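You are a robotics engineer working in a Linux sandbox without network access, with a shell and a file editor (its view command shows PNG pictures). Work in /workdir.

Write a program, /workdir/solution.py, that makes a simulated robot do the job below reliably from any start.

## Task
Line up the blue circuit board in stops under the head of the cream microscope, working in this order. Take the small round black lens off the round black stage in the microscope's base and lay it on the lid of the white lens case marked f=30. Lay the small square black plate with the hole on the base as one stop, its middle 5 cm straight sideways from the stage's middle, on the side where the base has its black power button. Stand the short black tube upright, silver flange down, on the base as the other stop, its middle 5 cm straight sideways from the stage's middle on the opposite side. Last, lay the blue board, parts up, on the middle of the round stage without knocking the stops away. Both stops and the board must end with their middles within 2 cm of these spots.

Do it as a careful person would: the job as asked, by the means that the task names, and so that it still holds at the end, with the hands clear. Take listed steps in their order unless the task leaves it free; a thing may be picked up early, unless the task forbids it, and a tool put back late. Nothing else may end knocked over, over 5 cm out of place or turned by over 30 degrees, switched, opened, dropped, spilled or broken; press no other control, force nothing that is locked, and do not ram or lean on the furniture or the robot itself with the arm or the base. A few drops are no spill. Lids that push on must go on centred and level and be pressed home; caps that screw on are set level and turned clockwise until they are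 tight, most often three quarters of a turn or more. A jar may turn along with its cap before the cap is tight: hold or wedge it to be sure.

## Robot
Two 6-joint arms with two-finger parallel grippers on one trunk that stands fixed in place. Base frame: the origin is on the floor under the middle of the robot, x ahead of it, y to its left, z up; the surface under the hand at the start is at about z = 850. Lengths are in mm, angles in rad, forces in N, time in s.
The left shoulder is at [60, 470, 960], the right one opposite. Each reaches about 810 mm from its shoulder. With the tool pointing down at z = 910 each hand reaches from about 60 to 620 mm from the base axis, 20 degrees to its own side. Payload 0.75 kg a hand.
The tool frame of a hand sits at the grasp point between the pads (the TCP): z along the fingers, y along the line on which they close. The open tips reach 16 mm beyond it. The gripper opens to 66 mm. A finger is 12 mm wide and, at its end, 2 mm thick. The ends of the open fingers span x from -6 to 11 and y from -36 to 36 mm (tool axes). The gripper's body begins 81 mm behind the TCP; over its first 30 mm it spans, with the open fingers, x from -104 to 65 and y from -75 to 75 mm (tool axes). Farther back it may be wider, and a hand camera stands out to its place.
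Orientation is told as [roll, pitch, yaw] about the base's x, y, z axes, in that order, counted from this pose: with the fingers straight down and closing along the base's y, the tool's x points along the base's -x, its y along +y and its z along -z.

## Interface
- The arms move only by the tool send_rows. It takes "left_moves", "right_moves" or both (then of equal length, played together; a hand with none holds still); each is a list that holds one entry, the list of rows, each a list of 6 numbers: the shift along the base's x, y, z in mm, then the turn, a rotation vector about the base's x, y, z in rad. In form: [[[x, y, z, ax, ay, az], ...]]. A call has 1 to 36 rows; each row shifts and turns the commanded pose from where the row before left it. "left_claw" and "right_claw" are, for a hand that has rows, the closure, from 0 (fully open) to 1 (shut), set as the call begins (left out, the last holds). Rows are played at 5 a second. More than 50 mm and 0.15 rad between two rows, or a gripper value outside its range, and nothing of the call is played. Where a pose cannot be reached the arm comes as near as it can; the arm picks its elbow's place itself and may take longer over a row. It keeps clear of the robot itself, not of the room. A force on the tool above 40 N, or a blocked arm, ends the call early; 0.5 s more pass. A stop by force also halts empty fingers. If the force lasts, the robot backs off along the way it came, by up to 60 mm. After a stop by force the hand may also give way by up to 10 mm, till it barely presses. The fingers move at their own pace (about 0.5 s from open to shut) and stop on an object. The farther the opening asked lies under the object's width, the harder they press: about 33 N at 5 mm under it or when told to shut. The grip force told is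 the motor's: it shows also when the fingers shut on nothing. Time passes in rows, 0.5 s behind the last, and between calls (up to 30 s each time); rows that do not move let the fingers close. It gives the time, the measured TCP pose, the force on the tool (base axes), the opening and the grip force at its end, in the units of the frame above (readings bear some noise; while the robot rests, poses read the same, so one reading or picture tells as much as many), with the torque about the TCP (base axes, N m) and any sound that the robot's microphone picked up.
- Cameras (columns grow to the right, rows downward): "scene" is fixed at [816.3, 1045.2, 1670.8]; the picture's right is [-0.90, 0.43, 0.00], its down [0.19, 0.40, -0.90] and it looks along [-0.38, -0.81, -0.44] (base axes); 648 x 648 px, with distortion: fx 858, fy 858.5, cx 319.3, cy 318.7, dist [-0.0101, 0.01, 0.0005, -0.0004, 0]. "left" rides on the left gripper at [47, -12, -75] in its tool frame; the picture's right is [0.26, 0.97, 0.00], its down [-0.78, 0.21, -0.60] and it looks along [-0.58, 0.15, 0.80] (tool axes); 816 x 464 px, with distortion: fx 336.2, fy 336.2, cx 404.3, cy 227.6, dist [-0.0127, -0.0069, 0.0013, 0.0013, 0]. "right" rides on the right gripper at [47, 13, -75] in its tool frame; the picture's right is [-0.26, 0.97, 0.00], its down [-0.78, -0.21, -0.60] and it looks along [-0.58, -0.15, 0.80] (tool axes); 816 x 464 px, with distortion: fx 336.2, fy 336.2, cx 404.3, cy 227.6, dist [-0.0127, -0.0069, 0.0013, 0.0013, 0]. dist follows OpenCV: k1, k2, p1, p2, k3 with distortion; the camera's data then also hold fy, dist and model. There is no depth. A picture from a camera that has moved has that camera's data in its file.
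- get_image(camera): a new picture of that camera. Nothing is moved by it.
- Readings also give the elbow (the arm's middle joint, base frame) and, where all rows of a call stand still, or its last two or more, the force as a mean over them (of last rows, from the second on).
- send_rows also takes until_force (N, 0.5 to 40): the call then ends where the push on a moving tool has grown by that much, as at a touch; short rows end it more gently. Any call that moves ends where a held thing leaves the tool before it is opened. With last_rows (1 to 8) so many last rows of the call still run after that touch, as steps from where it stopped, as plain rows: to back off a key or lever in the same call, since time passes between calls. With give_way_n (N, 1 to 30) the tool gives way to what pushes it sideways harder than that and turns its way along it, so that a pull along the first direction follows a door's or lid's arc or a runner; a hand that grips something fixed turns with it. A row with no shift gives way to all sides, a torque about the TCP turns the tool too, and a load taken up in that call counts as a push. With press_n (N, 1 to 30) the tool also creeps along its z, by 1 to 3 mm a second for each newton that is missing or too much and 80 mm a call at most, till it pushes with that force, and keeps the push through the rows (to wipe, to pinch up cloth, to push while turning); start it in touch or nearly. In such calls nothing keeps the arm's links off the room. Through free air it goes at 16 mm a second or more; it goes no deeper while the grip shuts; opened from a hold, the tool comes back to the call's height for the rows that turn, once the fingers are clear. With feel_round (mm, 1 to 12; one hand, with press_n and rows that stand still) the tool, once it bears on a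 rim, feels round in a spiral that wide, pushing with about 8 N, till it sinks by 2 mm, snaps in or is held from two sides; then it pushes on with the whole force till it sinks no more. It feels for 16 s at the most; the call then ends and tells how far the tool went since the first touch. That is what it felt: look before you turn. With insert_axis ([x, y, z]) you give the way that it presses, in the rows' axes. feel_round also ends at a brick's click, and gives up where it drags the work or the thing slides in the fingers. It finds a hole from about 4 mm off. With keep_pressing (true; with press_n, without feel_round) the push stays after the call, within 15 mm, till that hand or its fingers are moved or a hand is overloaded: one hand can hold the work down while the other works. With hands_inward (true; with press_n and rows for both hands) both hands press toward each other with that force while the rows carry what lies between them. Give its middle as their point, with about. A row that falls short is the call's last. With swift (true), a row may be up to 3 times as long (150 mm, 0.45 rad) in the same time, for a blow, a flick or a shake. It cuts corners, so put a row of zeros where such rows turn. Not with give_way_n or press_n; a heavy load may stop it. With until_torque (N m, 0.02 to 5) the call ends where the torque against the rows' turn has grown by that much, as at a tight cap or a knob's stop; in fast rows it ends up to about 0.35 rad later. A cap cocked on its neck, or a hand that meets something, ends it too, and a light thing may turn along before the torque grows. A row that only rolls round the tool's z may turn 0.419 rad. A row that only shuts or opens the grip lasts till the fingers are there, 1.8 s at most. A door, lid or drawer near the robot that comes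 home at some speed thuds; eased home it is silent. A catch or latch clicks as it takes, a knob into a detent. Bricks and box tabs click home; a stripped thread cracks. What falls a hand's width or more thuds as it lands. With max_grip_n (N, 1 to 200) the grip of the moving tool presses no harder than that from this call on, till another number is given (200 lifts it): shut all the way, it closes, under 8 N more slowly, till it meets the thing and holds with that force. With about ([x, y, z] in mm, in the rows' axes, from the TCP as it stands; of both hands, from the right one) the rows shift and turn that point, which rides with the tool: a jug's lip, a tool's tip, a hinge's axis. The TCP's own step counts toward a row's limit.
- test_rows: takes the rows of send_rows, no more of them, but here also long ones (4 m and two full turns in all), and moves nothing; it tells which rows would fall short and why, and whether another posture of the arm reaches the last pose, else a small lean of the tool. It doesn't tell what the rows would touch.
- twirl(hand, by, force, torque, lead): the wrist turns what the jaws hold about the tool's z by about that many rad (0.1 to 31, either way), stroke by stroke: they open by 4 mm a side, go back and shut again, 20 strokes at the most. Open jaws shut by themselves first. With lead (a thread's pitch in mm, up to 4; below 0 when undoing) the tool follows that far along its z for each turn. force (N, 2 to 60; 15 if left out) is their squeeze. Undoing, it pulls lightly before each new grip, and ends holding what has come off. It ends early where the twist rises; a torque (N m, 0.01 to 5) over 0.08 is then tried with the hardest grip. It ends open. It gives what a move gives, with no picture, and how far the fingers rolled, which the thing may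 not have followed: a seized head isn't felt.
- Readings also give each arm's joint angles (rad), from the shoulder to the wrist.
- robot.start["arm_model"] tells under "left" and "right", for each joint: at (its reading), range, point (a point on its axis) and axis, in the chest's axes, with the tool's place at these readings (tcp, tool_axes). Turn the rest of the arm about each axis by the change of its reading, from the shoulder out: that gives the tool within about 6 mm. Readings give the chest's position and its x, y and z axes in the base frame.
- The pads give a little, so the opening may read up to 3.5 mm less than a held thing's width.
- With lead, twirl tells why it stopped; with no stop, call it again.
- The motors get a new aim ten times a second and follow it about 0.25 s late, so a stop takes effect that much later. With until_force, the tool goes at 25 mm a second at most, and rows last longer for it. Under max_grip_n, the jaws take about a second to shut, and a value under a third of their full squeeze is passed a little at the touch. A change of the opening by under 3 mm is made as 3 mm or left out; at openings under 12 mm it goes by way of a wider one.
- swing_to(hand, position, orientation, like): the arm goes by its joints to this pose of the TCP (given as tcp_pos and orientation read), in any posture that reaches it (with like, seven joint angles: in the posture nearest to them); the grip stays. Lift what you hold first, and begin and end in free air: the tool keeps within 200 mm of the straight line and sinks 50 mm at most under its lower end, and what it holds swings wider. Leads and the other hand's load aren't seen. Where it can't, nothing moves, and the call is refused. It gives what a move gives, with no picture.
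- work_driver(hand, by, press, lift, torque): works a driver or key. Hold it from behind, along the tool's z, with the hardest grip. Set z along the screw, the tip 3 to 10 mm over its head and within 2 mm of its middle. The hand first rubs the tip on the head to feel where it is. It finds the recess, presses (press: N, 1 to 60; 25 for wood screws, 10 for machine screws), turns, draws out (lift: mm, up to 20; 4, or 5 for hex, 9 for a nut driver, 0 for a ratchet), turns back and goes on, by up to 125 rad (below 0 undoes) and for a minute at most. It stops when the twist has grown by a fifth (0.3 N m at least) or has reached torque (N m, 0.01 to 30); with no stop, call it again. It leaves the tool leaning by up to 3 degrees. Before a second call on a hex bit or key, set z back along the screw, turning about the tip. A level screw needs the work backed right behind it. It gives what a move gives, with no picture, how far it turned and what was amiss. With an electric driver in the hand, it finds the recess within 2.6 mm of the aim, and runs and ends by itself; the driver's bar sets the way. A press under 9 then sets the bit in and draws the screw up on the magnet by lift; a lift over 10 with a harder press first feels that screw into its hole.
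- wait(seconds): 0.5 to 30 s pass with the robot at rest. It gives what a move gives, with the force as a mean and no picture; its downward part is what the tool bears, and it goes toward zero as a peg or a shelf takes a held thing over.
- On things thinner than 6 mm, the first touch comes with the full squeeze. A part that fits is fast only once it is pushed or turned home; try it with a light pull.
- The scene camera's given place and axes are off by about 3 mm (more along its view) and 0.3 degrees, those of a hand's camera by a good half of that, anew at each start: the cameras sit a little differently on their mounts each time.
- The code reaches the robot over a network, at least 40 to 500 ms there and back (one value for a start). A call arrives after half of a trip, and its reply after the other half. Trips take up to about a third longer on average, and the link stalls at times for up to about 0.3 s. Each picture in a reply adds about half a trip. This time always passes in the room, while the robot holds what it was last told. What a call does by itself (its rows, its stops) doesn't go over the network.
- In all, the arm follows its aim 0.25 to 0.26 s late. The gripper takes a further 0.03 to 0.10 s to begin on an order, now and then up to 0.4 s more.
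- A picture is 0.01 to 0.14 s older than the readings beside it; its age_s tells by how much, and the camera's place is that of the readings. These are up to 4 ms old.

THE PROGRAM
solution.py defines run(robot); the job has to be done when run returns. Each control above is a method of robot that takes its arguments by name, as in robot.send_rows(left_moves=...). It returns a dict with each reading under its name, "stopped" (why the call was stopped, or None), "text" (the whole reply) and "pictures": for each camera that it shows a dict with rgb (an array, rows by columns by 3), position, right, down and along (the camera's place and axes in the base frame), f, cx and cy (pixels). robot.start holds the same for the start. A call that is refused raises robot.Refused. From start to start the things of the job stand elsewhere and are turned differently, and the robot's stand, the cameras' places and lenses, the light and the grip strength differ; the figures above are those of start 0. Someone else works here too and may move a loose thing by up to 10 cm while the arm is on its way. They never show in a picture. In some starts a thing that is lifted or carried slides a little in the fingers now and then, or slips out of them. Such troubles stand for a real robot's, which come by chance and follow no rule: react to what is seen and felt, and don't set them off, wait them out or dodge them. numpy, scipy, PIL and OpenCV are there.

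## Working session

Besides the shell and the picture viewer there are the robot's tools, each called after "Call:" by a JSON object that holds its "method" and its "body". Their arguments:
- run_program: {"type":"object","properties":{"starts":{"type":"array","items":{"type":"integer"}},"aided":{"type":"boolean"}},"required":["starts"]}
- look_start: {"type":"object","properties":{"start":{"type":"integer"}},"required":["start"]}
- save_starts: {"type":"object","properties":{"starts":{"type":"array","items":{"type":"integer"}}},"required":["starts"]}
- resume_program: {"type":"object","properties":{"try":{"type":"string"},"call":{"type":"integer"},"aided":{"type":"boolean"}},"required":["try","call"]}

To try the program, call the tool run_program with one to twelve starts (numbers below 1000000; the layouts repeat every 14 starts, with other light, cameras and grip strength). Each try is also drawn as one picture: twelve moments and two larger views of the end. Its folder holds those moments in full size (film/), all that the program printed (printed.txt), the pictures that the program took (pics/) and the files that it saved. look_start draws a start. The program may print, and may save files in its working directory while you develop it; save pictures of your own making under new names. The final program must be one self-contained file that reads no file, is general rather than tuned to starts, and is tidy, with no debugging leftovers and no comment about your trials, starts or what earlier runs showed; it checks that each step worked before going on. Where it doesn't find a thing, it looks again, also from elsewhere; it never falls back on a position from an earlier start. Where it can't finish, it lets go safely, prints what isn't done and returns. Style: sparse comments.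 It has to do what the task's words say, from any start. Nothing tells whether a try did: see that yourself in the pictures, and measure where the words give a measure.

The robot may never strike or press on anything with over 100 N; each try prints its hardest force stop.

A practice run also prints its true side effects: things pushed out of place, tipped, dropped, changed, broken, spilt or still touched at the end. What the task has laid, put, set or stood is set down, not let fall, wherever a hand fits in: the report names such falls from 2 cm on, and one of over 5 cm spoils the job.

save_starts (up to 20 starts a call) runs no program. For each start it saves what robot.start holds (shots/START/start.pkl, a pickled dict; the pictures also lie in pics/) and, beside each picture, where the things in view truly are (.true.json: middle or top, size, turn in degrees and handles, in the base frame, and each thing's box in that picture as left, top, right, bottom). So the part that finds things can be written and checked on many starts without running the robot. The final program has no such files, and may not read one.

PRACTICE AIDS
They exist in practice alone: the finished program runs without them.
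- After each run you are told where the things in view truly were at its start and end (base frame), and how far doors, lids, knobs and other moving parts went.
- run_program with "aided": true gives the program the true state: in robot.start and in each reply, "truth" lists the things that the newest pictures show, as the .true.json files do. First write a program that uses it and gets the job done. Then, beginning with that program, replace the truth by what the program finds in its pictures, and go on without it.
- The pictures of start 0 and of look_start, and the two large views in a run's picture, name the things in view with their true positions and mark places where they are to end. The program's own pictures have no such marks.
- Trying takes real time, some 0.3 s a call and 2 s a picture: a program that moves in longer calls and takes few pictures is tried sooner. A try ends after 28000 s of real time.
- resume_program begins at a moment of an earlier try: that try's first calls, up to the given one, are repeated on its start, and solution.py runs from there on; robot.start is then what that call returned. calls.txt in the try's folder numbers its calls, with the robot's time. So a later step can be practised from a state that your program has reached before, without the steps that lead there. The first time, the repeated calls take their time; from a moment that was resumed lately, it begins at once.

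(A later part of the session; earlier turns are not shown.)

```bash
cd /workdir && cat src/b_kin.py src/g_cal.py src/h_arm.py
```

```text
# ---------------------------------------------------------------- arm and hand

UPPER_ARM, ELBOW_BEND, FOREARM, HAND = 305.94, 0.1974, 300.0, 199.7
LOWEST = np.array([-3.054, -1.815, 0.035, -3.054, 0.0, -3.054])
HIGHEST = np.array([3.054, 1.222, 3.107, 3.054, 2.199, 3.054])
PARKED = np.array([0.0, -0.6, 1.8, 0.0, 1.85, 0.0])
SIDE = {"left": 1.0, "right": -1.0}
SHOULDER = {side: np.array([60.0, 470.0 * s, 960.0]) for side, s in SIDE.items()}
TIPS = np.array([[9.06, 0.0, 15.58], [-0.44, 0.0, 13.89]])


def forward(shoulder, q):
    """TCP, tool axes, wrist and elbow at the joint angles q (any leading shape)."""
    waist = about(2, q[..., 0])
    elbow = shoulder + UPPER_ARM * (waist @ about(1, q[..., 1] + ELBOW_BEND))[..., 2]
    forearm = waist @ about(1, q[..., 1] + q[..., 2])
    wrist = elbow + FOREARM * forearm[..., 2]
    R = forearm @ about(2, q[..., 3]) @ about(1, q[..., 4]) @ about(2, q[..., 5])
    return wrist + HAND * R[..., 2], R, wrist, elbow


def inverse(shoulder, p, R):
    """Joint angles with the elbow up and the wrist bent one way; NaN where out of reach."""
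    w = p - HAND * R[..., 2] - shoulder
    cos = ((w * w).sum(-1) - UPPER_ARM ** 2 - FOREARM ** 2) / (2 * UPPER_ARM * FOREARM)
    bend = np.arccos(np.where(np.abs(cos) <= 1, cos, np.nan))
    waist = np.arctan2(w[..., 1], w[..., 0])
    lift = (np.arctan2(norm(w[..., :2]), w[..., 2])
            - np.arctan2(FOREARM * np.sin(bend), UPPER_ARM + FOREARM * np.cos(bend)))
    M = back(about(2, waist) @ about(1, lift + bend)) @ R
    return np.stack([waist, lift - ELBOW_BEND, bend + ELBOW_BEND, np.arctan2(M[..., 1, 2], M[..., 0, 2]),
                     np.arccos(np.clip(M[..., 2, 2], -1, 1)), np.arctan2(M[..., 2, 1], -M[..., 2, 0])], -1)


def joint_room(q):
    """How far the joints are from their stops, a straight elbow and a straight wrist."""
    room = np.minimum(q - LOWEST - [0, 0, 0.42, 0, 0.12, 0], HIGHEST - q).min(-1)
    return np.nan_to_num(room, nan=-1.0)


def weight_torques(q):
    """Rough torque (N m) of the arm's own weight on each joint."""
    p, R, wrist, elbow = forward(np.zeros(3), q)
    forearm = about(2, q[..., 0]) @ about(1, q[..., 1] + q[..., 2])
    masses = [(0.8, 0.8 * elbow), (0.8, 0.4 * elbow + 0.6 * wrist), (0.85, p + R @ [-15, 0, -105])]
    joints = [(UP, 0, 0), (forearm[..., 1], 0, 0), (forearm[..., 1], elbow, 1), (forearm[..., 2], wrist, 2),
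              ((forearm @ about(2, q[..., 3]))[..., 1], wrist, 2), (R[..., 2], wrist, 2)]
    return np.stack([sum(-0.00981 * m * np.cross(axis, at - point)[..., 2] for m, at in masses[first:])
                     for axis, point, first in joints], -1)


def attitude(azimuth, tilt):
    """Tool axes: the camera on the side of the azimuth, the fingers leaning that way by tilt."""
    return about(2, azimuth) @ about(1, -np.asarray(tilt)) @ np.diag([1.0, -1.0, -1.0])


def camera_mount(side):
    s = SIDE[side]
    axes = [[0.2561 * s, -0.7759, -0.5766], [0.9667, 0.2056 * s, 0.1527 * s], [0.0, -0.5965, 0.8026]]
    return np.array([47.15, -12.43 * s, -75.45]), squared_up(np.array(axes))


def finger_points(width):
    """Points on the two fingers, in tool axes."""
    sections = [(15.6, 9, 9, -0.5, 1.5), (14, -0.4, -0.4, -0.5, 1.5), (2, -5, 12, 0, 6.5), (-12, -10, 14.5, 1, 13),
                (-28, -16, 17.5, 2, 20.5), (-46, -22, 21, 4, 28)]
    one = np.vstack([lattice({x0, x1}, (y0, y1), [z]) for z, x0, x1, y0, y1 in sections]) + [0, width / 2, 0]
    return one, one * [1, -1, 1]


def hand_balls(side, width):
    """Balls (x, y, z, radius; tool axes) that outline the fingers, then the gripper and what is mounted on it."""
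    place, axes = camera_mount(side)
    camera = lattice((-8, 8), (-8, 8), (-17, -1)) @ axes.T + place
    block = lattice(np.linspace(-23, 23, 4), np.linspace(-23.5, 23.5, 4), (-14, 14)) @ about(1, 0.436).T
    rail = lattice((-30, 30), np.linspace(-75, 75, 9), (-72, -98))
    rail[np.abs(rail[:, 1]) > 60, 0] *= 0.72
    sharp = np.vstack([*finger_points(width), camera, block + [-87.5, 0, -113.5], rail])
    return np.vstack([np.c_[sharp, np.zeros(len(sharp))],
                      [[-48, 0, -110, 18], [0, 0, -120, 34], [0, 0, -155, 40], [0, 0, -195, 44]]])


FINGER_BALLS = 2 * len(finger_points(OPEN)[0])


# ---------------------------------------------------------------- knowing and moving an arm

class Calibration:
    """The errors of an arm's readings, fitted to what its camera has seen of the holes and the stage."""

    SPREAD = np.r_[[0.05] * 6, 0, 0.002, 0.003, 0.02, 0.02, 0, [0.003] * 3, 20, 20, 2]

    def __init__(self, side, stage=np.zeros(3)):
        self.side, self.mounts, self.records = side, [], []
        self.nominal_shoulder = SHOULDER[side] - stage - STAGE_HEIGHT * UP
        self.errors = np.zeros(len(self.SPREAD))

    @property
    def mount(self):
        place, axes = camera_mount(self.side)
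        return np.median(self.mounts, 0) if self.mounts else place, axes

    @property
    def shoulder(self):
        return self.nominal_shoulder + self.errors[15:]

    @property
    def located(self):
        return any(ray is not None for _, _, ray in self.records)

    def correction(self, q):
        return self.errors[:6] + self.errors[6:12] * weight_torques(q)

    def camera(self, reading):
        return self.cameras(reading, weight_torques(reading), self.errors)

    def cameras(self, readings, torques, errors):
        p, R, _, _ = forward(self.nominal_shoulder + errors[15:], readings + errors[:6] + errors[6:12] * torques)
        place, axes = self.mount
        return p + R @ place, R @ axes @ rotation(errors[12:15])

    def learn(self, reading, grid, stage_ray):
        """Fits anew. The newest picture counts most; the holes' places count once the rest tells which is which."""
        self.records.append((reading, grid, stage_ray))
        readings, grids, rays = zip(*self.records)
        readings, torques = np.array(readings), weight_torques(np.array(readings))
        slack = 0.25 + 0.35 * np.minimum(np.arange(len(readings))[::-1], 5)
        g, s = ([i for i, a in enumerate(seen) if a is not None] for seen in (grids, rays))
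        grid_place = np.reshape([grids[i].place for i in g], (-1, 3))
        grid_axes = np.reshape([grids[i].axes for i in g], (-1, 3, 3))
        stage_rays = np.reshape([rays[i] for i in s], (-1, 3, 1))

        def whitening(doubt):
            return np.reshape([np.linalg.inv(np.linalg.cholesky(
                grids[i].spread + np.diag(np.square(slack[i] * np.r_[doubt, doubt, 1, [0.004] * 3]))))
                for i in g], (-1, 6, 6))

        def misfit(x, white):
            place, axes = self.cameras(readings, torques, x[:-2] * self.SPREAD)
            shift, turn = place[g] - grid_place - np.r_[x[-2:], 0], axes[g] @ back(grid_axes)
            turn = (turn - back(turn))[:, [2, 0, 1], [1, 2, 0]] / 2
            miss = np.c_[wrap(shift[:, :2], HOLE_PITCH), shift[:, 2], turn]
            d = (axes[s] @ stage_rays)[..., 0]
            off_stage = (place[s] - d * place[s, 2:] / d[:, 2:])[:, :2] / (slack[s, None] + 0.3)
            return np.r_[(white @ miss[..., None]).ravel(), off_stage.ravel(), x[:-2], x[-2:] / 1e3]

        x = np.r_[self.errors / np.maximum(self.SPREAD, 1e-9), 0, 0]
        x = least_squares(misfit, x, args=(whitening(1e4),), loss="soft_l1", f_scale=3).x
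        if g:
            shift = self.cameras(readings, torques, x[:-2] * self.SPREAD)[0][g] - grid_place
            x[-2:] = np.angle(np.exp(2j * np.pi * shift[:, :2] / HOLE_PITCH).sum(0)) * HOLE_PITCH / (2 * np.pi)
            x = least_squares(misfit, x, args=(whitening(1),), loss="soft_l1", f_scale=3).x
        self.errors = x[:-2] * self.SPREAD


class Slack:
    """Learns how far each joint comes to rest from its command: sag, friction, an offset of the rows, and the rest."""

    LOAD_FRICTION = np.radians([0, 0.08, 0.06, 0, 0, 0])
    WANDER = np.radians([0.2, 0.25, 0.3, 0.35, 0.3, 0.35])

    def __init__(self):
        self.state = np.r_[np.radians([0, 0.12, 0.08, 1.5, 1.5, 0, 0.16, 0.47, 0.25, 0.1, 0.22, 0.2]), np.zeros(12)]
        self.doubt = np.diag(np.square(np.r_[np.radians([0, 0.05, 0.1, 1.5, 1.5, 0, 0.04, 0.12, 0.15, 0.06, 0.08, 0.06]),
                                             np.zeros(6), self.WANDER]))
        self.lose_offset()

    def lose_offset(self):
        self.state[12:18] = self.doubt[12:18] = self.doubt[:, 12:18] = 0
        self.doubt[12:18, 12:18] = np.diag(np.square([6, 6, 6, 0.02, 0.02, 0.02]))

    def model(self, q, way):
        p, R, _, _ = forward(np.zeros(3), q + 1e-5 * np.eye(7, 6, -1))
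        J = np.c_[p[1:] - p[0], rotvec(R[1:] @ R[0].T)].T / 1e-5
        torques = weight_torques(q)
        H = np.c_[np.diag(torques), -np.diag(way), np.linalg.pinv(J), np.eye(6)]
        return H, H @ self.state - way * self.LOAD_FRICTION * np.abs(torques)

    def expect(self, q, way):
        return self.model(q, way)[1]

    def travel(self, change):
        kept = np.r_[np.ones(18), np.exp(-np.abs(change) / 0.25 - 0.02)]
        self.state = self.state * kept
        self.doubt = self.doubt * np.outer(kept, kept) + np.diag((1 - kept ** 2) * np.r_[np.zeros(18), self.WANDER ** 2])

    def learn(self, q, way, off):
        H, expected = self.model(q, way)
        gain = self.doubt @ H.T @ np.linalg.inv(H @ self.doubt @ H.T + np.radians(0.04) ** 2 * np.eye(6))
        self.state = self.state + gain @ (off - expected)
        self.doubt = self.doubt - gain @ H @ self.doubt


def joint_line(a, b):
    return np.linspace(a, b, int(np.abs(b - a).max() / 0.03) + 2)


def paced(path, pace):
    """The path in steps of about pace mm, eased at both ends."""
    p, R, _, _ = forward(np.zeros(3), path)
    effort = np.max([norm(np.diff(p, axis=0)), 260 * norm(rotvec(R[1:] @ back(R[:-1]))),
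                     260 * np.abs(np.diff(path, axis=0)).max(1)], 0)
    run = np.r_[0, np.cumsum(effort + 1e-6)]
    count = np.arange(int(run[-1] / pace) + 3)
    steps = np.minimum(1, (1 + np.minimum(count, count[::-1])) / 2.5)
    at = np.r_[0, np.cumsum(steps)] / steps.sum() * run[-1]
    return np.stack([np.interp(at, run, joint) for joint in path.T], 1)


class Arm:
    """Moves along paths of true joint angles."""

    def __init__(self, robot, side):
        self.robot, self.side = robot, side
        self.calibration, self.slack = Calibration(side), Slack()
        self.way, self.load = np.ones(6), NOTHING
        self.read(robot.start)
        self.command = self.reading - self.slack.expect(self.reading, np.zeros(6))

    def read(self, reply):
        R = Rotation.from_euler("xyz", reply[self.side + "_orientation"]).as_matrix() @ np.diag([-1, 1, -1])
        self.reading = inverse(SHOULDER[self.side], np.array(reply[self.side + "_tcp_pos"]), R)
        self.width = reply[self.side + "_grip_width"]

    @property
    def shoulder(self):
        return self.calibration.shoulder

    @property
    def joints(self):
        return self.reading + self.calibration.correction(self.reading)

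    @property
    def hand(self):
        """The opening and the load (points in tool axes) with which the hand travels."""
        return self.width if len(self.load) else OPEN, self.load

    @property
    def optics(self):
        view = View(self.robot.start["pictures"][self.side])
        view.hide_hand(self.calibration.mount, *self.hand)
        return view

    def room(self, q):
        return np.minimum(joint_room(q), joint_room(q - self.calibration.errors[:6]) + 0.02)

    def miss(self, q):
        return forward(self.shoulder, self.joints)[0] - forward(self.shoulder, q)[0]

    def play(self, rows, **options):
        for first in range(0, len(rows), 36):
            reply = self.robot.send_rows(**{self.side + "_moves": [rows[first:first + 36]]}, **options)
            self.read(reply)
            if reply["stopped"]:
                self.slack.lose_offset()
                self.command = self.reading - self.slack.expect(self.reading, np.zeros(6))
                raise Trouble(f"the {self.side} arm was stopped: {reply['stopped']}")

    def follow(self, path, pace, touching=False):
        """Leads each joint by its sag, and by its friction in the way that it is about to turn."""
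        if not np.isfinite(path).all():
            raise Trouble(f"the {self.side} arm cannot reach that far")
        path = paced(np.vstack([joint_line(self.joints, path[0]), path[1:]]), pace)
        aims = path - self.calibration.correction(path)
        ways, farthest = [], self.reading
        for aim in aims:
            self.way = np.where((aim - farthest) * self.way < -0.001, -self.way, self.way)
            farthest = np.where((aim - farthest) * self.way > 0, aim, farthest)
            ways.append(self.way)
        self.slack.travel(np.abs(np.diff(aims, axis=0)).sum(0))
        commands = [aim - self.slack.expect(aim, way) for aim, way in zip(aims, ways[1:] + ways[-1:])]
        p, R, _, _ = forward(np.zeros(3), np.array([self.command] + commands))
        rows = []
        for row in np.c_[np.diff(p, axis=0), rotvec(R[1:] @ back(R[:-1]))]:
            parts = 1 + int(max(norm(row[:3]) / 48, norm(row[3:]) / 0.145))
            rows += [(row / parts).tolist()] * parts
        self.command = commands[-1]
        self.play(rows + [[0.0] * 6])
        if not touching:
            self.slack.learn(self.reading, self.way, self.reading - self.command)

    def settle(self, q, tolerance):
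        for _ in range(4):
            if not tolerance < norm(self.miss(q) * [1, 1, 0.7]) < 15:
                break
            self.follow(q[None], 4)
        if norm(self.miss(q)) > tolerance + 4:
            raise Trouble(f"the {self.side} hand did not get to its place")

    def grip(self, width):
        self.play([[0.0] * 6] * 6, max_grip_n=GRIP_FORCE, **{self.side + "_claw": 1 - width / OPEN})

    def view(self):
        view = View(self.robot.get_image(camera=self.side)["pictures"][self.side])
        if self.width > OPEN - 1 and len(self.calibration.mounts) < 5:
            place = fit_fingers(view, self.side, self.width)
            if place is not None:
                self.calibration.mounts.append(place)
        view.hide_hand(self.calibration.mount, self.width, self.load)
        view.place, view.axes = self.calibration.camera(self.reading)
        return view

    def look(self, in_the_way):
        """Takes a picture and corrects the arm's readings by it."""
        view = self.view()
        grid, stage_ray = fit_grid(view), None
        if grid is not None and norm(np.sqrt(np.diag(grid.spread)[3:])) < 0.01:
            view.axes, view.place[2] = grid.axes, grid.place[2]
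        if grid is not None or self.calibration.records:
            sure, stage = locate(view, view.clear_of(in_the_way), STAGE, np.zeros(3), 30 if self.anchored else 70)
            if sure > 0.62:
                stage_ray = (stage.place - view.place) @ view.axes
        if grid is not None or stage_ray is not None:
            self.calibration.learn(self.reading, grid, stage_ray)
        view.place, view.axes = self.calibration.camera(self.reading)
        return view

    @property
    def anchored(self):
        return sum(grid is not None and ray is not None for _, grid, ray in self.calibration.records) >= 2
```

```bash
cd /workdir && cat src/i_plan.py
```

```text
# ---------------------------------------------------------------- planning

PAD = np.array([4.0, 0.0, 10.0])
TILTS = np.radians([30, 35, 40, 43, 46, 49, 52])
TURNS = np.radians(np.arange(0, 360, 5))
HOVERS = [(20, 55), (0, 50), (45, 45), (70, 35), (60, 20)]
RISE = 11.0
CARRY_HEIGHT = 22.0


def holding_pose(thing, azimuth, tilt):
    """The hand's pose (x, y, z, azimuth, tilt) with the thing between the pads."""
    azimuth, tilt = np.broadcast_arrays(azimuth, tilt)
    R = attitude(azimuth, tilt)
    p = thing.world([thing.kind.grip_x, 0, 0]) - R @ PAD
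    p[..., 2] = thing.place[2] + thing.kind.tip_gap - (R[..., 2, :] @ TIPS.T).min(-1)
    return np.concatenate([p, azimuth[..., None], tilt[..., None]], -1)


def shifted(pose, up, behind=0.0, way=None):
    """The pose moved up, and back against its azimuth or against the given way."""
    pose = np.array(pose)
    pose[..., :3] += up * UP - behind * heading(pose[..., 3] if way is None else way)
    return pose


def above(pose):
    """Just clear of the pose; on the base also drawn back from under the microscope's head."""
    return shifted(pose, RISE, 7.0 * (pose[2] > 0), 0.0)


def joints_at(arm, pose):
    return inverse(arm.shoulder, pose[..., :3], attitude(pose[..., 3], pose[..., 4]))


def route(arm, *poses):
    """Joint angles along straight lines through the poses; the azimuth turns along with the arm."""
    def bearing(pose):
        return np.arctan2(pose[..., 1] - arm.shoulder[1], pose[..., 0] - arm.shoulder[0])

    poses = np.array(poses)
    poses[:, 3] = wrap(poses[:, 3] - bearing(poses))
    line = np.vstack([np.linspace(a, b, int(max(norm(b[:3] - a[:3]) / 8, np.abs(b - a)[3:].max() / 0.05)) + 2)
                      for a, b in zip(poses, poses[1:])])
    line[:, 3] += bearing(line)
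    return joints_at(arm, line)


class Space:
    """What an arm has to keep clear of. The fingers and their load may come down on the supports."""

    def __init__(self, arm, obstacles, supports=()):
        self.arm, self.obstacles, self.supports = arm, list(obstacles), list(supports)

    def gaps(self, q, width, load=NOTHING):
        p, R, wrist, elbow = forward(self.arm.shoulder, q)
        balls = np.vstack([np.c_[load, np.zeros(len(load))], hand_balls(self.arm.side, width)])
        along = np.linspace(0.15, 1, 7)[:, None]
        points = np.concatenate([p[:, None] + balls[:, :3] @ back(R), wrist[:, None] + along * (elbow - wrist)[:, None]], 1)
        radii = np.r_[balls[:, 3], np.full(7, 42.0)]
        gaps = gap_to(self.obstacles, points)
        if self.supports:
            points[:, :len(load) + FINGER_BALLS, 2] += 14
            gaps = np.minimum(gaps, gap_to(self.supports, points))
        return (gaps - radii).min(1)

    def merits(self, q, width, load=NOTHING):
        """For each posture: from 0, barely possible, to 12, roomy; below 0 if impossible."""
        flat = q.reshape(-1, 6)
        stretch = np.interp(flat[:, 2] - ELBOW_BEND, [0.35, 0.55, 0.95], [0, 4, 12])
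        merit = np.fmin((self.arm.room(flat) - 0.05) * 70, stretch)
        fine = merit > 0
        if fine.any():
            merit[fine] = np.minimum(merit[fine], self.gaps(flat[fine], width, load) - 2)
        return merit.reshape(q.shape[:-1])

    def merit(self, path, width, load=NOTHING):
        return self.merits(path, width, load).min() if np.abs(np.diff(path, axis=0)).max() < 0.4 else -1.0

    def station(self, thing):
        """Merit of each tilt and azimuth (from the thing's heading) for a grip on it, signed as the wrist is rolled."""
        pose = holding_pose(thing, thing.yaw + TURNS, TILTS[:, None])
        q = joints_at(self.arm, pose)
        merit = self.merits(q, thing.kind.opening)
        fine = merit > 0
        hovers = [self.merits(joints_at(self.arm, shifted(pose[fine], up, behind)), OPEN) for behind, up in HOVERS]
        merit[fine] = np.minimum(merit[fine], np.max(hovers, 0))
        return np.where(merit > 0, merit * np.sign(q[..., 5]), 0)

    def way_in(self, pose, kind):
        """The merit of the best way for the empty hand to the pose, and the pose that it hovers at before."""
        options = []
        for n, (behind, up) in enumerate(HOVERS):
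            hover = shifted(pose, up, behind)
            path = route(self.arm, hover, above(pose), pose)
            merit = min(self.merit(path, kind.opening), self.merits(path[:1], OPEN)[0])
            options.append((merit, hover, merit - 0.3 * n + 0.1 * min(self.gaps(path[:1], OPEN)[0], 25) if merit > 0 else -9))
        return max(options, key=lambda option: option[2])[:2]

    def gates(self, pose, level):
        """Poses at carrying height from which a thing may go down to the pose, or to which it may come up."""
        up = CARRY_HEIGHT - level
        if level < -1:
            ways = [(0, None), (50, None), (50, 0.0)]
            return [shifted(pose, up, *way) for way in [(80, None), (70, 0.0)] * int(level > TABLE + 1) + ways]
        return [shifted(pose, up, 70, way) for way in (0.0, pose[3], wrap(pose[3]) / 2, 0.6, -0.6)]

    def way_out(self, pose, level, width, load):
        """The merit of the best way for a held thing between the pose and carrying height, and its gate."""
        options = [(self.merit(route(self.arm, pose, above(pose), gate), width, load), gate)
                   for gate in self.gates(pose, level)]
        best = max(merit for merit, _ in options)
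        return next(option for option in options if option[0] >= min(best, max(best - 1, 0.1)))

    def way_across(self, a, b, width, load):
        """The merit of the best way for a held thing between two gates, and its path."""
        middle = (a + b) / 2
        middle[3] = a[3] + wrap(b[3] - a[3]) / 2
        best = -np.inf, None
        for via in ([], [shifted(middle, 0, 70, 0.0)], [shifted(middle, 40, 40, 0.0)]):
            path = route(self.arm, a, *via, b)
            best = max(best, (self.merit(path, width, load) - len(via), path), key=lambda option: option[0])
            if best[0] > 10:
                break
        return best

    def way_up(self):
        """The best path that draws the hand up and back from where it is."""
        p, R, _, _ = forward(self.arm.shoulder, self.arm.joints)
        pose = np.r_[p, np.arctan2(R[0, 1], -R[1, 1]), 0]
        lines = [np.vstack([np.linspace(p, above(pose)[:3], 3), np.linspace(above(pose), shifted(pose, up, behind), 10)[:, :3]])
                 for behind, up in HOVERS]
        paths = [inverse(self.arm.shoulder, line, R) for line in lines]
        return max(paths, key=lambda path: self.merits(path, self.arm.width, self.arm.load)[4:].min())

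    def is_free(self, path, margin, ends):
        """Whether the hand keeps the margin along the path, or near its ends about what it has there."""
        if self.arm.room(path).min() < min(0.04, self.arm.room(np.array([q for q, _ in ends])).min() - 0.01):
            return False
        p = forward(self.arm.shoulder, path)[0]
        needed = [gap - 4 + 0.2 * norm(p - forward(self.arm.shoulder, q)[0]) for q, gap in ends]
        return np.all(self.gaps(path, *self.arm.hand) >= np.minimum(np.min(needed, 0), margin))

    def transit(self, goal, margin, rng):
        """A path that is straight in the joints, or goes by way of some postures in the open."""
        start = self.arm.joints
        ends = list(zip([start, goal], self.gaps(np.array([start, goal]), *self.arm.hand)))
        nodes = [start, goal]
        for q in (start, goal):
            p, R, _, _ = forward(self.arm.shoulder, q)
            nodes += list(inverse(self.arm.shoulder, p + [(0, 0, 70), (-70, 0, 30), (-90, 0, 90)], R))
            nodes.append(np.r_[q[0], PARKED[1:3], q[3:]])
            nodes.append(np.r_[q[0], PARKED[1:5], q[5]])
        share = rng.uniform(0, 1, (24, 1))
        nodes += list(start * share + goal * (1 - share) + rng.normal([0, -0.35, 0, 0, 0, 0], [0.3, 0.3, 0.3, 0.4, 0.4, 0.2], (24, 6)))
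        nodes = np.array(nodes)
        nodes = nodes[(self.arm.room(nodes) > 0.1) | (np.arange(len(nodes)) < 2)]
        lengths, checked = norm((nodes[:, None] - nodes) * [2, 2, 1.5, 0.7, 0.7, 0.5]) + 0.2, set()
        while True:
            before = dijkstra(lengths, indices=0, return_predecessors=True)[1]
            if before[1] < 0:
                raise Trouble(f"no free way for the {self.arm.side} arm")
            chain = [1]
            while chain[0]:
                chain.insert(0, before[chain[0]])
            for i, j in zip(chain, chain[1:]):
                if (i, j) not in checked and not self.is_free(joint_line(nodes[i], nodes[j]), margin, ends):
                    lengths[i, j] = lengths[j, i] = 0
                    break
                checked.add((i, j))
            else:
                return np.vstack([joint_line(nodes[i], nodes[j]) for i, j in zip(chain, chain[1:])])

    def vantage(self, points, weights, margin, rng):
        """The worth and the joint angles of a good posture for looking at the weighted points."""
        arm, n = self.arm, 700
        place, axes = arm.calibration.mount
        R = attitude(rng.uniform(-np.pi, np.pi, n), rng.uniform(0.15, 0.9, n))
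        rays = (R @ axes @ np.c_[rng.uniform(-0.6, 0.6, n), rng.uniform(-0.55, 0.3, n), np.ones(n)][..., None])[..., 0]
        targets = points[rng.choice(len(points), n, p=weights / weights.sum())]
        cameras = targets + rays / rays[:, 2:] * rng.uniform(170, 300, (n, 1))
        q = inverse(arm.shoulder, cameras - R @ place, R)
        fine = np.nonzero(arm.room(q) > 0.2)[0]
        if len(fine):
            fine = fine[self.gaps(q[fine], *arm.hand) > margin + 5][:120]
        if not len(fine):
            return -np.inf, None
        seen = in_sight(arm.optics, cameras[fine], R[fine] @ axes, points)
        worth = seen @ weights / weights.sum() - 0.03 * np.abs(q[fine] - arm.joints).max(1)
        return worth.max(), q[fine[worth.argmax()]]


def in_sight(optics, places, axes, points):
    """Which points each camera would show well: near, from above, and clear of the fingers and the microscope."""
    offsets = points - places[:, None]
    clear = cv2.erode(optics.free, np.ones((45, 45), np.uint8), borderValue=0)
    seen = optics.shows(optics.pixels(offsets @ axes), clear)
    seen &= (norm(offsets) < 430) & (norm(offsets[..., :2]) < -1.25 * offsets[..., 2])
    for z, solids in ((-2, [BASE]), (125, UPPER_WORKS[:1]), (165, UPPER_WORKS[1:4]), (220, UPPER_WORKS[1:4])):
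        share = (z - points[:, 2]) / -offsets[..., 2]
        seen &= (share < 0) | (share > 1) | (gap_to(solids, points - share[..., None] * offsets) > 12)
    return seen


def grip_costs(kind):
    """How awkward each azimuth is, counted from the thing's heading."""
    if kind is PLATE:
        return np.where(np.abs(wrap(TURNS, np.pi / 2)) < 0.01, 0, np.inf)
    if kind is TUBE:
        return np.interp(np.degrees(np.abs(wrap(TURNS))), [30, 50, 51, 139, 140, 160, 175], [0, 5, 1e6, 1e6, 14, 5, 1])
    return np.zeros(len(TURNS))


def heading_costs(kind):
    """How unfit each heading is for a thing at its goal, counted from the goal's."""
    off = np.degrees(np.abs(wrap(TURNS, kind.period or 1e-6)))
    if kind is PLATE:
        return 0.4 * off
    if kind is TUBE:
        return np.interp(off, [90, 150], [0, 5])
    if kind is BOARD:
        return np.where(off < 16, 0.5 * off, np.inf)
    return off


@dataclass
class Plan:
    arm: Arm
    thing: Thing
    goal: Thing
    tilt: float
    grip_turn: float
    merit: float = -1.0

    def pose(self, thing):
        return holding_pose(thing, thing.yaw + self.grip_turn, self.tilt)

    @property
    def load(self):
        pose = self.pose(self.thing)
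        return (self.thing.points()[::2] - pose[:3]) @ attitude(*pose[3:])


def worths(kind, pick, place, turn_costs):
    """The worth of each tilt, azimuth of picking and azimuth of placing; the wrist cannot roll over in between."""
    steps = np.arange(len(TURNS))
    a, b = np.abs(pick[:, :, None]), np.abs(place[:, None])
    worth = np.minimum(a, b) + 0.2 * (a + b) - grip_costs(kind)[:, None] - turn_costs[steps - steps[:, None]]
    return np.where(pick[:, :, None] * place[:, None] > 0, worth, -np.inf)


def rate(space, plan):
    """The least merit on the whole way of a plan."""
    kind, load = plan.thing.kind, plan.load
    merits, gates = [], []
    for thing in (plan.thing, plan.goal):
        merit, gate = space.way_out(plan.pose(thing), thing.place[2], kind.grip_width, load)
        merits += [merit, space.way_in(plan.pose(thing), kind)[0]]
        gates.append(gate)
    return min(*merits, space.way_across(*gates, kind.grip_width, load)[0])


def direct_plan(space, thing, goal, turn_costs):
    """The worth and the plan of the best way to take the thing to the goal with one grip."""
    pick, place = space.station(thing), space.station(goal)
    worth = worths(thing.kind, pick, place, turn_costs) - 0.3 * np.abs(wrap(goal.yaw + TURNS - thing.yaw - TURNS[:, None]))
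    best = -100, None
    for _ in range(10):
        t, i, j = np.unravel_index(worth.argmax(), worth.shape)
        if worth[t, i, j] < best[0] + 0.5:
            break
        plan = Plan(space.arm, thing, replace(goal, yaw=goal.yaw + TURNS[j] - TURNS[i]), TILTS[t], TURNS[i])
        plan.merit = rate(space, plan)
        real = worth[t, i, j] - max(min(abs(pick[t, i]), abs(place[t, j])) - plan.merit, 0)
        if plan.merit > 0 and real > best[0]:
            best = real, plan
        near = [np.abs(wrap(TURNS - TURNS[k])) < 0.1 for k in (i, j)]
        worth[t, near[0][:, None] & near[1]] = -np.inf
    return best


def placing_plan(space, plan, goal, turn_costs):
    """The plan for a thing that is already held, led to another goal; None if the grip does not allow it."""
    kind, load = goal.kind, plan.load
    place = space.station(goal)[np.abs(TILTS - plan.tilt).argmin()]
    turns = TURNS - plan.grip_turn
    worth = np.where(place != 0, np.abs(place) - np.interp(turns, TURNS, np.minimum(turn_costs, 99), period=2 * np.pi), -99)
    worth -= np.abs(joints_at(space.arm, holding_pose(goal, goal.yaw + TURNS, plan.tilt))[:, 5] - space.arm.joints[5])
    for j in np.argsort(-np.nan_to_num(worth, nan=-99))[:12]:
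        other = replace(plan, goal=replace(goal, yaw=goal.yaw + turns[j]))
        if worth[j] > -20 and space.way_out(other.pose(other.goal), goal.place[2], kind.grip_width, load)[0] > 0:
            return other
    return None


def relay_plan(spaces, thing, goal, spots):
    """The worth and the plan of the best way to a spot from which the thing can be taken on to its goal."""
    kind, best = thing.kind, (-100, None)
    firsts = [space for space in spaces if space.station(thing).any()]
    seconds = [(space, place) for space in spaces if (place := space.station(goal)).any()]
    for spot in spots if firsts and seconds else ():
        stop, onward = Thing(kind, spot), np.full(len(TURNS), -np.inf)
        for space, place in seconds:
            pick = space.station(stop)
            onward = np.maximum(onward, [worths(kind, np.roll(pick, -k, 1), place, heading_costs(kind)).max()
                                         for k in range(len(TURNS))])
        onward = np.min([np.roll(onward, k) for k in (-1, 0, 1)], 0)
        for space in firsts:
            best = max(best, direct_plan(space, thing, stop, np.maximum(12 - onward, 0)), key=lambda pair: pair[0])
        if best[0] > 8:
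            break
    return best
```

```bash
cd /workdir && cat src/j_job.py; cat hook.py
```

```text
# ---------------------------------------------------------------- the job

STEPS = (LENS, PLATE, TUBE, BOARD)
STOP_OFFSET = 52.0
BUTTONS = lattice([-104], (70, -70), [-34])
TRAVEL, CARRY, APPROACH, CREEP = 30, 18, 10, 4
SURE, GONE = 0.72, 0.45


class Job:
    def __init__(self, robot):
        self.robot, self.rng = robot, np.random.default_rng(0)
        self.arms, self.arm = [Arm(robot, side) for side in SIDE], None
        self.things, self.unsure = {}, {CASE, *STEPS}
        self.button_clue = 0.0
        self.in_work = None

    # ---- what is where

    def others(self, *left_out):
        return [thing for kind, thing in self.things.items() if kind not in left_out]

    def space(self, arm, kind=None):
        """The room for moving about or, given a kind, for handling it."""
        pedestal = post(85, -200, 75, *arm.shoulder[:2])
        other = next(a for a in self.arms if a is not arm)
        p, R, wrist, elbow = forward(other.shoulder, PARKED if other is self.arm else other.joints)
        limb = np.vstack([p + hand_balls(other.side, OPEN)[:, :3] @ R.T, wrist, elbow, other.shoulder])
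        fixed = UPPER_WORKS + GEAR + [pedestal, Solid(limb.min(0) - 20, limb.max(0) + 20)]
        if kind is None:
            return Space(arm, fixed + [BASE, Solid((-2000, -2000, -500), (2000, 2000, TABLE + 30))] + self.others())
        case = [self.things[CASE]] if kind is LENS and CASE in self.things else []
        return Space(arm, fixed + self.others(kind, *[thing.kind for thing in case]), FLOOR + case)

    def mask(self, view, kind, level):
        """The pixels in which a thing of this kind may show, if it stands at this level."""
        solids = UPPER_WORKS + ([BASE] + GEAR[1:4] if level < -1 else [])
        known = self.others(kind, *self.unsure, *([CASE] if level > TABLE + 1 else []))
        return view.clear_of([solid.points for solid in solids] + [thing.points() for thing in known])

    def levels(self, kind):
        """Where a thing may stand, as the middle and the reach of each place."""
        places = [(np.array([-100, 0, TABLE]), 500.0)]
        if kind is not CASE:
            places.append((np.zeros(3), 140.0))
        if kind is LENS and CASE not in self.unsure:
            places.append((self.goal(LENS).place, 35.0))
        return places

    def check_known(self, view):
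        for kind, thing in self.things.items():
            mask = self.mask(view, kind, thing.place[2])
            shown = view.shows(outline(view, thing)[1], mask).mean()
            if shown > 0.5 and norm(thing.place - view.place) < 400:
                sure, seen = recognise(view, mask, thing)
                if sure > SURE:
                    self.note(seen)
                elif sure < GONE and shown > 0.85:
                    self.unsure.add(kind)

    def find_unknown(self, view):
        held = {self.in_work} if len(self.arm.load) else set()
        found = [locate(view, self.mask(view, kind, middle[2]), kind, middle, reach)
                 for kind in (CASE, *STEPS) if kind in self.unsure - held for middle, reach in self.levels(kind)]
        for sure, thing in sorted(found, key=lambda option: -option[0]):
            if sure > SURE and thing.kind in self.unsure:
                if all(other.gap(thing.place + 10 * UP) > 8 for other in self.others(*self.unsure)):
                    self.note(thing)

    def note(self, thing):
        self.things[thing.kind] = thing
        self.unsure.discard(thing.kind)

    def check_button(self, view):
        """Adds up how much darker the base's front is on its left than on its right, where a button may be."""
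        uv = view.project(BUTTONS[:, None] + lattice([0], (-3, 0, 3), (-3, 0, 3)))
        if in_sight(view, view.place[None], view.axes[None], BUTTONS).all():
            left, right = np.median(sample(view.shade, uv), 1)
            self.button_clue += right - left

    def look(self, doubted=()):
        """Takes a picture and brings all that is known up to date; the doubted kinds have to show anew."""
        view = self.arm.look([solid.points for solid in UPPER_WORKS] + [thing.points() for thing in self.others(LENS)])
        self.unsure.update(doubted)
        if self.arm.calibration.located:
            self.check_known(view)
            self.find_unknown(view)
            self.check_button(view)
        return view

    def look_at(self, points, weights=None, arms=None):
        weights = np.ones(len(points)) if weights is None else weights
        options = []
        for arm in arms or ([self.arm] if len(self.arm.load) else self.arms):
            worth, q = self.space(arm).vantage(points, weights, self.margin(arm), self.rng)
            options.append((worth - 0.15 * (arm is not self.arm), arm, q))
        _, arm, q = best_of(options)
        if q is None:
            raise Trouble("found no place to look from")
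        if arms is None:
            self.use(arm)
        self.travel(arm, q)
        return self.look()

    def search(self, *kinds):
        """Looks over the bench, first round where they were last, until these kinds are found."""
        points = lattice(np.arange(-290, 100, 30), np.arange(-420, 421, 30), [TABLE])
        points[BASE.gap(points) < 0, 2] = 0
        points = points[gap_to(GEAR + UPPER_WORKS, points) > 0]
        anywhere = np.exp(-np.square(points[:, 1] / 330) - np.square(np.maximum(points[:, 0] + 60, 0) / 90))
        unseen = np.ones(len(points))
        for _ in range(14):
            missing = self.unsure.intersection(kinds)
            if not missing:
                break
            weights = np.zeros(len(points))
            for kind in missing:
                near = np.exp(-np.square(norm((points - self.things[kind].place)[:, :2]) / 90)) if kind in self.things else 0
                weights += (0.02 * anywhere + near) / np.sum(0.02 * anywhere + near)
            view = self.look_at(points, weights * unseen)
            unseen *= np.where(in_sight(view, view.place[None], view.axes[None], points)[0], 0.1, 1)

    # ---- getting about

    @staticmethod
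    def margin(arm):
        return 25 if arm.anchored else 55

    def travel(self, arm, q):
        arm.follow(self.space(arm).transit(q, self.margin(arm), self.rng), CARRY if len(arm.load) else TRAVEL)

    def use(self, arm):
        """Parks the other arm, and has this one find the stage if it has not yet."""
        if self.arm not in (None, arm):
            self.travel(self.arm, PARKED)
        self.arm = arm
        points = np.vstack([post(STAGE_RADIUS, 0, 0).points, lattice((-220, -170), (-80, 0, 80), [TABLE])])
        for _ in range(6):
            if arm.anchored:
                return
            self.look_at(points, arms=[arm])
        raise Trouble(f"the {arm.side} hand's camera did not find the stage")

    def find_stage(self):
        """The stage's place in the base frame, from the fixed camera or else by panning the hands."""
        region = np.arange(380, 860, 3.0), np.arange(-850, 850, 3.0)
        spots = spot_stage(View(self.robot.start["pictures"]["scene"]), *region)
        for pan in (0.0, 0.6, -0.6):
            if best_of(spots)[0] > 0.62:
                break
            for arm in self.arms:
                arm.follow(PARKED[None] + [pan, 0, 0, 0, 0, 0], CARRY)
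                spots += spot_stage(arm.view(), *region)
            spots += spot_stage(View(self.robot.get_image(camera="scene")["pictures"]["scene"]), *region)
        score, stage = best_of(spots)
        if score < 0.5:
            raise Trouble("found no microscope")
        return stage

    def set_out(self):
        stage = self.find_stage()
        for arm in self.arms:
            arm.calibration = Calibration(arm.side, stage)
        self.arms.sort(key=lambda arm: norm(arm.shoulder))
        for arm in self.arms[::-1]:
            self.travel(arm, PARKED)

    def withdraw(self):
        """Frees the hand from the work; what it still holds is set down first."""
        arm, kind = self.arm, self.in_work
        if kind is None:
            return
        if len(arm.load):
            self.lower(kind)
        self.unsure.add(kind)
        arm.grip(kind.opening)
        self.in_work = None
        arm.follow(self.space(arm, kind).way_up(), APPROACH)

    # ---- moving a thing

    @property
    def button_side(self):
        return -1.0 if self.button_clue < -0.5 else 1.0

    def goal(self, kind):
        if kind is LENS:
            return Thing(LENS, self.things[CASE].place + CASE.height * UP)
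        if kind is BOARD:
            return Thing(BOARD, np.zeros(3), np.pi)
        side = self.button_side if kind is PLATE else -self.button_side
        return Thing(kind, np.array([0, side * STOP_OFFSET, 0]), side * np.pi / 2)

    def in_place(self, kind):
        if kind not in self.things or kind is LENS and CASE not in self.things:
            return False
        return norm(self.things[kind].place - self.goal(kind).place) < (7 if kind in (PLATE, TUBE) else 11)

    def free_spots(self, kind, near):
        spots = lattice((-160, -200, -240), np.arange(-240, 241, 60), [TABLE])
        spots = spots[gap_to(self.others(kind) + [BASE], spots + 5 * UP) > 55]
        return spots[np.argsort(norm(spots - near))][:10]

    def plan(self, kind):
        thing, goal = self.things[kind], self.goal(kind)
        spaces = [self.space(arm, kind) for arm in self.arms]
        options = [direct_plan(space, thing, goal, heading_costs(kind)) for space in spaces]
        worth, plan = max(options, key=lambda pair: pair[0] + 3 * (pair[1] is not None and pair[1].arm is self.arm))
        if plan is None or plan.merit < 2:
            other_worth, other = relay_plan(spaces, thing, goal, self.free_spots(kind, (thing.place + goal.place) / 2))
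            if other is not None and other_worth > worth + 4:
                plan = other
        if plan is None:
            raise Trouble(f"found no way to move the {kind.name}")
        return plan

    def confirm(self, plan):
        """Looks at the thing again; tells whether the plan still holds for where it is now."""
        kind = plan.thing.kind
        self.look({kind})
        seen = self.things[kind]
        if kind in self.unsure or norm(seen.place - plan.thing.place) > 10 or abs(seen.yaw - plan.thing.yaw) > 0.2:
            return False
        plan.thing = seen
        return rate(self.space(plan.arm, kind), plan) > 0

    def pick(self, plan):
        arm, kind = plan.arm, plan.thing.kind
        pose = plan.pose(plan.thing)
        way = route(arm, self.space(arm, kind).way_in(pose, kind)[1], above(pose))
        self.in_work = kind
        arm.grip(kind.opening)
        arm.follow(way, APPROACH)
        arm.settle(way[-1], 2.5)
        if not self.confirm(plan):
            raise Trouble(f"the {kind.name} is not where it was")
        pose = plan.pose(plan.thing)
        arm.follow(route(arm, above(pose), shifted(pose, 3)), CREEP)
        arm.follow(route(arm, shifted(pose, 3), pose), CREEP)
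        arm.settle(joints_at(arm, pose), 1.3)
        arm.grip(0)
        if not -6 < arm.width - kind.grip_width < 4:
            raise Trouble(f"the fingers did not close on the {kind.name}")
        arm.load = plan.load
        del self.things[kind]

    def holds(self):
        """Whether the thing is still in the grip; if not, it is sought below the hand."""
        arm, kind = self.arm, self.in_work
        if len(arm.load) and arm.width < kind.grip_width - 6:
            arm.load, self.things[kind] = NOTHING, self.below_hand(kind)
        return len(arm.load) > 0

    def below_hand(self, kind):
        p = forward(self.arm.shoulder, self.arm.joints)[0] * [1, 1, 0]
        return Thing(kind, p + TABLE * UP * (BASE.gap(p) > 0))

    def lower(self, kind):
        arm = self.arm
        p, R, _, _ = forward(arm.shoulder, arm.joints)
        self.things[kind] = self.below_hand(kind)
        drop = (p + arm.load @ R.T)[:, 2].min() - self.things[kind].place[2]
        arm.load = NOTHING
        arm.follow(inverse(arm.shoulder, np.linspace(p, p - drop * UP, 12), R), CREEP, touching=True)

    def carry(self, plan, from_rest):
        """Takes the held thing to the gate before its goal."""
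        arm, kind, load = plan.arm, plan.thing.kind, plan.load
        space, start = self.space(arm, kind), plan.pose(plan.thing)
        gate = space.way_out(plan.pose(plan.goal), plan.goal.place[2], kind.grip_width, load)[1]
        if from_rest:
            first = space.way_out(start, plan.thing.place[2], kind.grip_width, load)[1]
            arm.follow(route(arm, start, above(start), first), APPROACH)
            arm.follow(space.way_across(first, gate, kind.grip_width, load)[1], CARRY)
        else:
            if forward(arm.shoulder, arm.joints)[0][2] < self.below_hand(kind).place[2] + 30:
                arm.follow(space.way_up(), APPROACH)
            self.travel(arm, joints_at(arm, gate))
        return gate

    def put_down(self, plan, gate):
        arm, kind, pose = plan.arm, plan.thing.kind, plan.pose(plan.goal)
        way = route(arm, gate, above(pose))
        arm.follow(way, APPROACH)
        arm.settle(way[-1], 1.5)
        self.look()
        if not self.holds():
            raise Trouble(f"the {kind.name} has left the grip")
        arm.follow(route(arm, above(pose), shifted(pose, 4), shifted(pose, -1.5)), CREEP, touching=True)
        arm.load, self.things[kind] = NOTHING, plan.goal
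        arm.grip(kind.opening)
        arm.follow(route(arm, pose, above(pose), self.space(arm, kind).way_in(pose, kind)[1]), APPROACH)
        self.in_work = None
        arm.grip(OPEN)
        self.look({kind})

    def deliver(self, plan):
        """Brings the held thing to its goal or, if that fails, to a free spot."""
        kind, space = plan.thing.kind, self.space(plan.arm, plan.thing.kind)
        for attempt in range(6):
            try:
                gate = self.carry(plan, attempt == 0)
                onto_case = kind is LENS and plan.goal.place[2] > TABLE + 1
                self.look({CASE} if onto_case else ())
                if onto_case and (CASE in self.unsure or norm(self.goal(LENS).place - plan.goal.place) > 10):
                    self.search(CASE)
                    space = self.space(plan.arm, kind)
                    plan = placing_plan(space, plan, self.goal(LENS), heading_costs(LENS)) or self.parking_plan(space, plan)
                    continue
                if onto_case:
                    plan.goal = replace(plan.goal, place=self.goal(LENS).place)
                return self.put_down(plan, gate)
            except Trouble as trouble:
                if not len(plan.arm.load):
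                    raise
                plan.arm.grip(0)
                if not self.holds():
                    raise
                print(f"Trying again: {trouble}")
                if attempt >= 3:
                    plan = self.parking_plan(space, plan)

    def parking_plan(self, space, plan):
        kind = plan.thing.kind
        for spot in self.free_spots(kind, self.below_hand(kind).place):
            if other := placing_plan(space, plan, Thing(kind, spot), np.zeros(len(TURNS))):
                return other
        raise Trouble(f"found no place to set the {kind.name} down")

    def move(self, kind):
        plan = self.plan(kind)
        self.use(plan.arm)
        hover = self.space(plan.arm, kind).way_in(plan.pose(plan.thing), kind)[1]
        self.travel(plan.arm, joints_at(plan.arm, hover))
        if self.confirm(plan):
            self.pick(plan)
            self.deliver(plan)

    # ---- the steps in their order

    def undone(self):
        return [kind for kind in STEPS if not self.in_place(kind)]

    def work(self):
        """Does the first step that is not done, again and again, and ends when a last look finds all in place."""
        inspected = False
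        for _ in range(24):
            try:
                if self.arm is None:
                    self.set_out()
                self.withdraw()
                if self.arm.width < OPEN - 1:
                    self.arm.grip(OPEN)
                self.use(self.arm)
                self.search(CASE, *STEPS)
                if self.undone():
                    inspected, kind = False, self.undone()[0]
                    if self.unsure & {kind, CASE if kind is LENS else kind}:
                        print(f"Did not find all that is needed to move the {kind.name}.")
                        return
                    self.move(kind)
                elif inspected:
                    return
                else:
                    inspected, self.unsure = True, {CASE, *STEPS}
            except (Trouble, self.robot.Refused) as trouble:
                print(f"Trying again: {trouble}")

    def leave(self):
        if self.arm is not None:
            self.withdraw()
            if self.arm.width < OPEN - 1:
                self.arm.grip(OPEN)
            self.travel(self.arm, PARKED)


def run(robot):
    job = Job(robot)
    for part in (job.work, job.leave):
        try:
            part()
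        except (Trouble, robot.Refused) as trouble:
            print(f"Stopped: {trouble}")
    for kind in STEPS:
        if kind in job.undone():
            print(f"Not done: the {kind.name} is not in its place.")
        elif kind in job.unsure:
            print(f"Not checked: the {kind.name} was set in its place but did not show there.")
    if not job.undone():
        print("The lens is on its case and the board lies between the stops.")


# ======== development hook
import pickle, time, traceback
np.set_printoptions(precision=1, suppress=True, linewidth=200)
NAME = {LENS: 'mounted lens', CASE: 'lens case', PLATE: 'cage plate', TUBE: 'post holder', BOARD: 'photodiode board'}
LOG, TRUE, EV = [], {}, []
CHEAT = False
FIRST = 0
def note(*a): EV.append(' '.join(map(str, a)))
def true_thing(k):
    t = TRUE.get(NAME[k])
    if t is None or 'microscope stage' not in TRUE: return None
    y = np.radians(t['yaw']); p = np.r_[t['centre'][:2], t['foot_top_z'][0]] - np.array(TRUE['microscope stage']['top'])
    return Thing(k, p - 4.5 * heading(y) * (k is TUBE), y)
class Spy:
    def __init__(s, r): s.r = r; s.start = r.start; s.Refused = r.Refused; s.n = FIRST; s.t = 0; s.see(r.start)
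    def see(s, o):
        s.fresh = [t['name'] for t in o.get('truth') or []]
        for t in o.get('truth') or []: TRUE[t['name']] = t
    def __getattr__(s, n):
        def f(**k):
            o = getattr(s.r, n)(**k); s.n += 1; s.last = o; s.t = o.get('time', s.t)
            if n == 'get_image': s.see(o); s.pic = o['pictures']
            if o.get('stopped'): note('STOP', s.n, o['stopped'], o['text'][-300:].replace(chr(10), ' ') if 0 else '')
            return o
        return f
def wrapm(cls, name, after=None, before=None):
    g = getattr(cls, name)
    def f(*a, **k):
        if before: before(*a, **k)
        r = g(*a, **k)
        return after(r, *a, **k) if after else r
    setattr(cls, name, f)
def a_look(v, arm, *a):
    rec = arm.calibration.records; R = arm.robot
    new = bool(rec) and rec[-1][0] is arm.reading
    note(' look', len(LOG), 'call', R.n, arm.side[0], 'cam', v.place.round(), 'grid' * (new and rec[-1][1] is not None), 'stage' * (new and rec[-1][2] is not None), 'w', arm.width)
    pic = dict(R.pic[arm.side]); pic['rgb'] = cv2.imencode('.png', pic['rgb'], [cv2.IMWRITE_PNG_COMPRESSION, 1])[1]
    LOG.append(dict(pic=pic, place=v.place.copy(), axes=v.axes.copy(), side=arm.side, width=arm.width, mount=arm.calibration.mount, reading=arm.reading, load=arm.load, joints=arm.joints, shoulder=arm.shoulder,
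                    truth={n: TRUE[n] for n in R.fresh}, stage=TRUE.get('microscope stage'), call=R.n))
    return v
wrapm(Arm, 'look', a_look)
def err(t):
    tt = true_thing(t.kind)
    return (t.place - tt.place, round(np.degrees(wrap(t.yaw - tt.yaw, t.kind.period or 1e-6)))) if tt else (np.zeros(3), 0)
def a_note(r, job, t):
    e, y = err(t); bad = norm(e) > 4 or abs(y) > 12
    SEEN.append(f"{t.kind.name[-4:]}{'!!' if bad else ''}" + (f" {t.place.round()} e{e} y{y}" if bad else f"{norm(e):.1f}"))
SEEN = []
wrapm(Job, 'note', a_note)
def a_jlook(v, job, doubted=()):
    if CHEAT and job.arm.calibration.located:
        for k in NAME:
            tt = true_thing(k)
            if tt is None or NAME[k] not in job.robot.fresh or (k is job.in_work and len(job.arm.load)): continue
            if TRUE[NAME[k]].get('tilt', 0) > 10: SEEN.append(f'{k.name} TILTED'); continue
            t = job.things.get(k)
            if k in job.unsure:
                if k in doubted: SEEN.append(f'CHEAT miss {k.name}'); job.things[k] = tt if t is None else replace(tt, yaw=t.yaw + wrap(tt.yaw - t.yaw, k.period or 1e-6)); job.unsure.discard(k)
            elif norm(t.place - tt.place) > 6 and any(s.startswith(k.name[-4:] + '!!') for s in SEEN): job.things[k] = tt
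            elif k.period and abs(wrap(t.yaw - tt.yaw, k.period)) > .2: job.things[k] = replace(t, yaw=t.yaw + wrap(tt.yaw - t.yaw, k.period))
    EV[-1] += ' | ' + ' '.join(SEEN) + ' | unsure ' + ','.join(k.name[-4:] for k in job.unsure) + ' btn%.1f' % job.button_clue; SEEN.clear()
    return v
wrapm(Job, 'look', a_jlook)
def a_follow(r, arm, path, pace, touching=False):
    o = arm.robot.last; q = np.array(path)[-1]
    note('  go', arm.robot.n, 't%.0f' % arm.robot.t, 'pace', pace, 'miss', arm.miss(q), np.degrees(arm.joints - q), 'F', np.array(o[arm.side + '_contact_force']).round(), 'bend %.2f' % (q[2] - ELBOW_BEND), 'w', arm.width)
wrapm(Arm, 'follow', a_follow)
wrapm(Arm, 'grip', lambda r, arm, w: note('  grip', arm.robot.n, w, '->', arm.width, arm.robot.last[arm.side + '_gripper_force']))
def a_plan(p, job, kind):
    note('PLAN', kind.name, p.arm.side, 'm%.1f' % p.merit, 'tilt %.0f az %.0f>%.0f' % tuple(np.degrees([p.tilt, wrap(p.thing.yaw + p.grip_turn), wrap(p.goal.yaw + p.grip_turn)])), p.thing.place, '>', p.goal.place)
    return p
wrapm(Job, 'plan', a_plan)
_init = Trouble.__init__
def t_init(s, *a): note('TROUBLE', *a); _init(s, *a)
Trouble.__init__ = t_init
STATE = None
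class Saver(pickle.Pickler):
    def persistent_id(s, o): return 'robot' if isinstance(o, Spy) else o.name if isinstance(o, Kind) else 'class ' + o.__name__ if isinstance(o, type) and globals().get(o.__name__) is o and o.__module__ == Job.__module__ else None
    def reducer_override(s, o): return (object.__new__, (type(o),), o.__dict__) if type(o).__module__ == Job.__module__ and not isinstance(o, type) and not callable(o) else NotImplemented
def save_state(job, *a):
    try: Saver(open(f'state_{job.robot.n}.pkl', 'wb')).dump(job.__dict__)
    except Exception as e: note('nosave', e)
def restore(r, job, robot):
    if STATE:
        import base64, io
        class L(pickle.Unpickler):
            def persistent_load(s, i): return robot if i == 'robot' else globals()[i[6:]] if i.startswith('class ') else next(k for k in globals().values() if isinstance(k, Kind) and k.name == i)
        job.__dict__.update(L(io.BytesIO(base64.b64decode(STATE))).load())
wrapm(Job, 'move', before=save_state)
wrapm(Job, 'withdraw', before=lambda job: job.in_work and save_state(job))
wrapm(Job, '__init__', restore)
_run = run
def run(robot):
    spy = Spy(robot)
    if STATE:
        spy.start = dict(robot.start); spy.start['pictures'] = {c: robot.get_image(camera=c)['pictures'][c] for c in ('left', 'right', 'scene')}; spy.last = spy.start
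    t0 = time.process_time()
    try: _run(spy)
    except Exception: note(traceback.format_exc()); print(traceback.format_exc()[-700:])
    open('events.txt', 'w').write('\n'.join(EV) + '\n'); pickle.dump(LOG, open('looks.pkl', 'wb'))
    print('calls', spy.n, 'looks', len(LOG), 't %.0f cpu %.0f' % (spy.t, time.process_time() - t0), 'miss', sum('CHEAT' in e for e in EV), 'bad', sum('!!' in e for e in EV))
```

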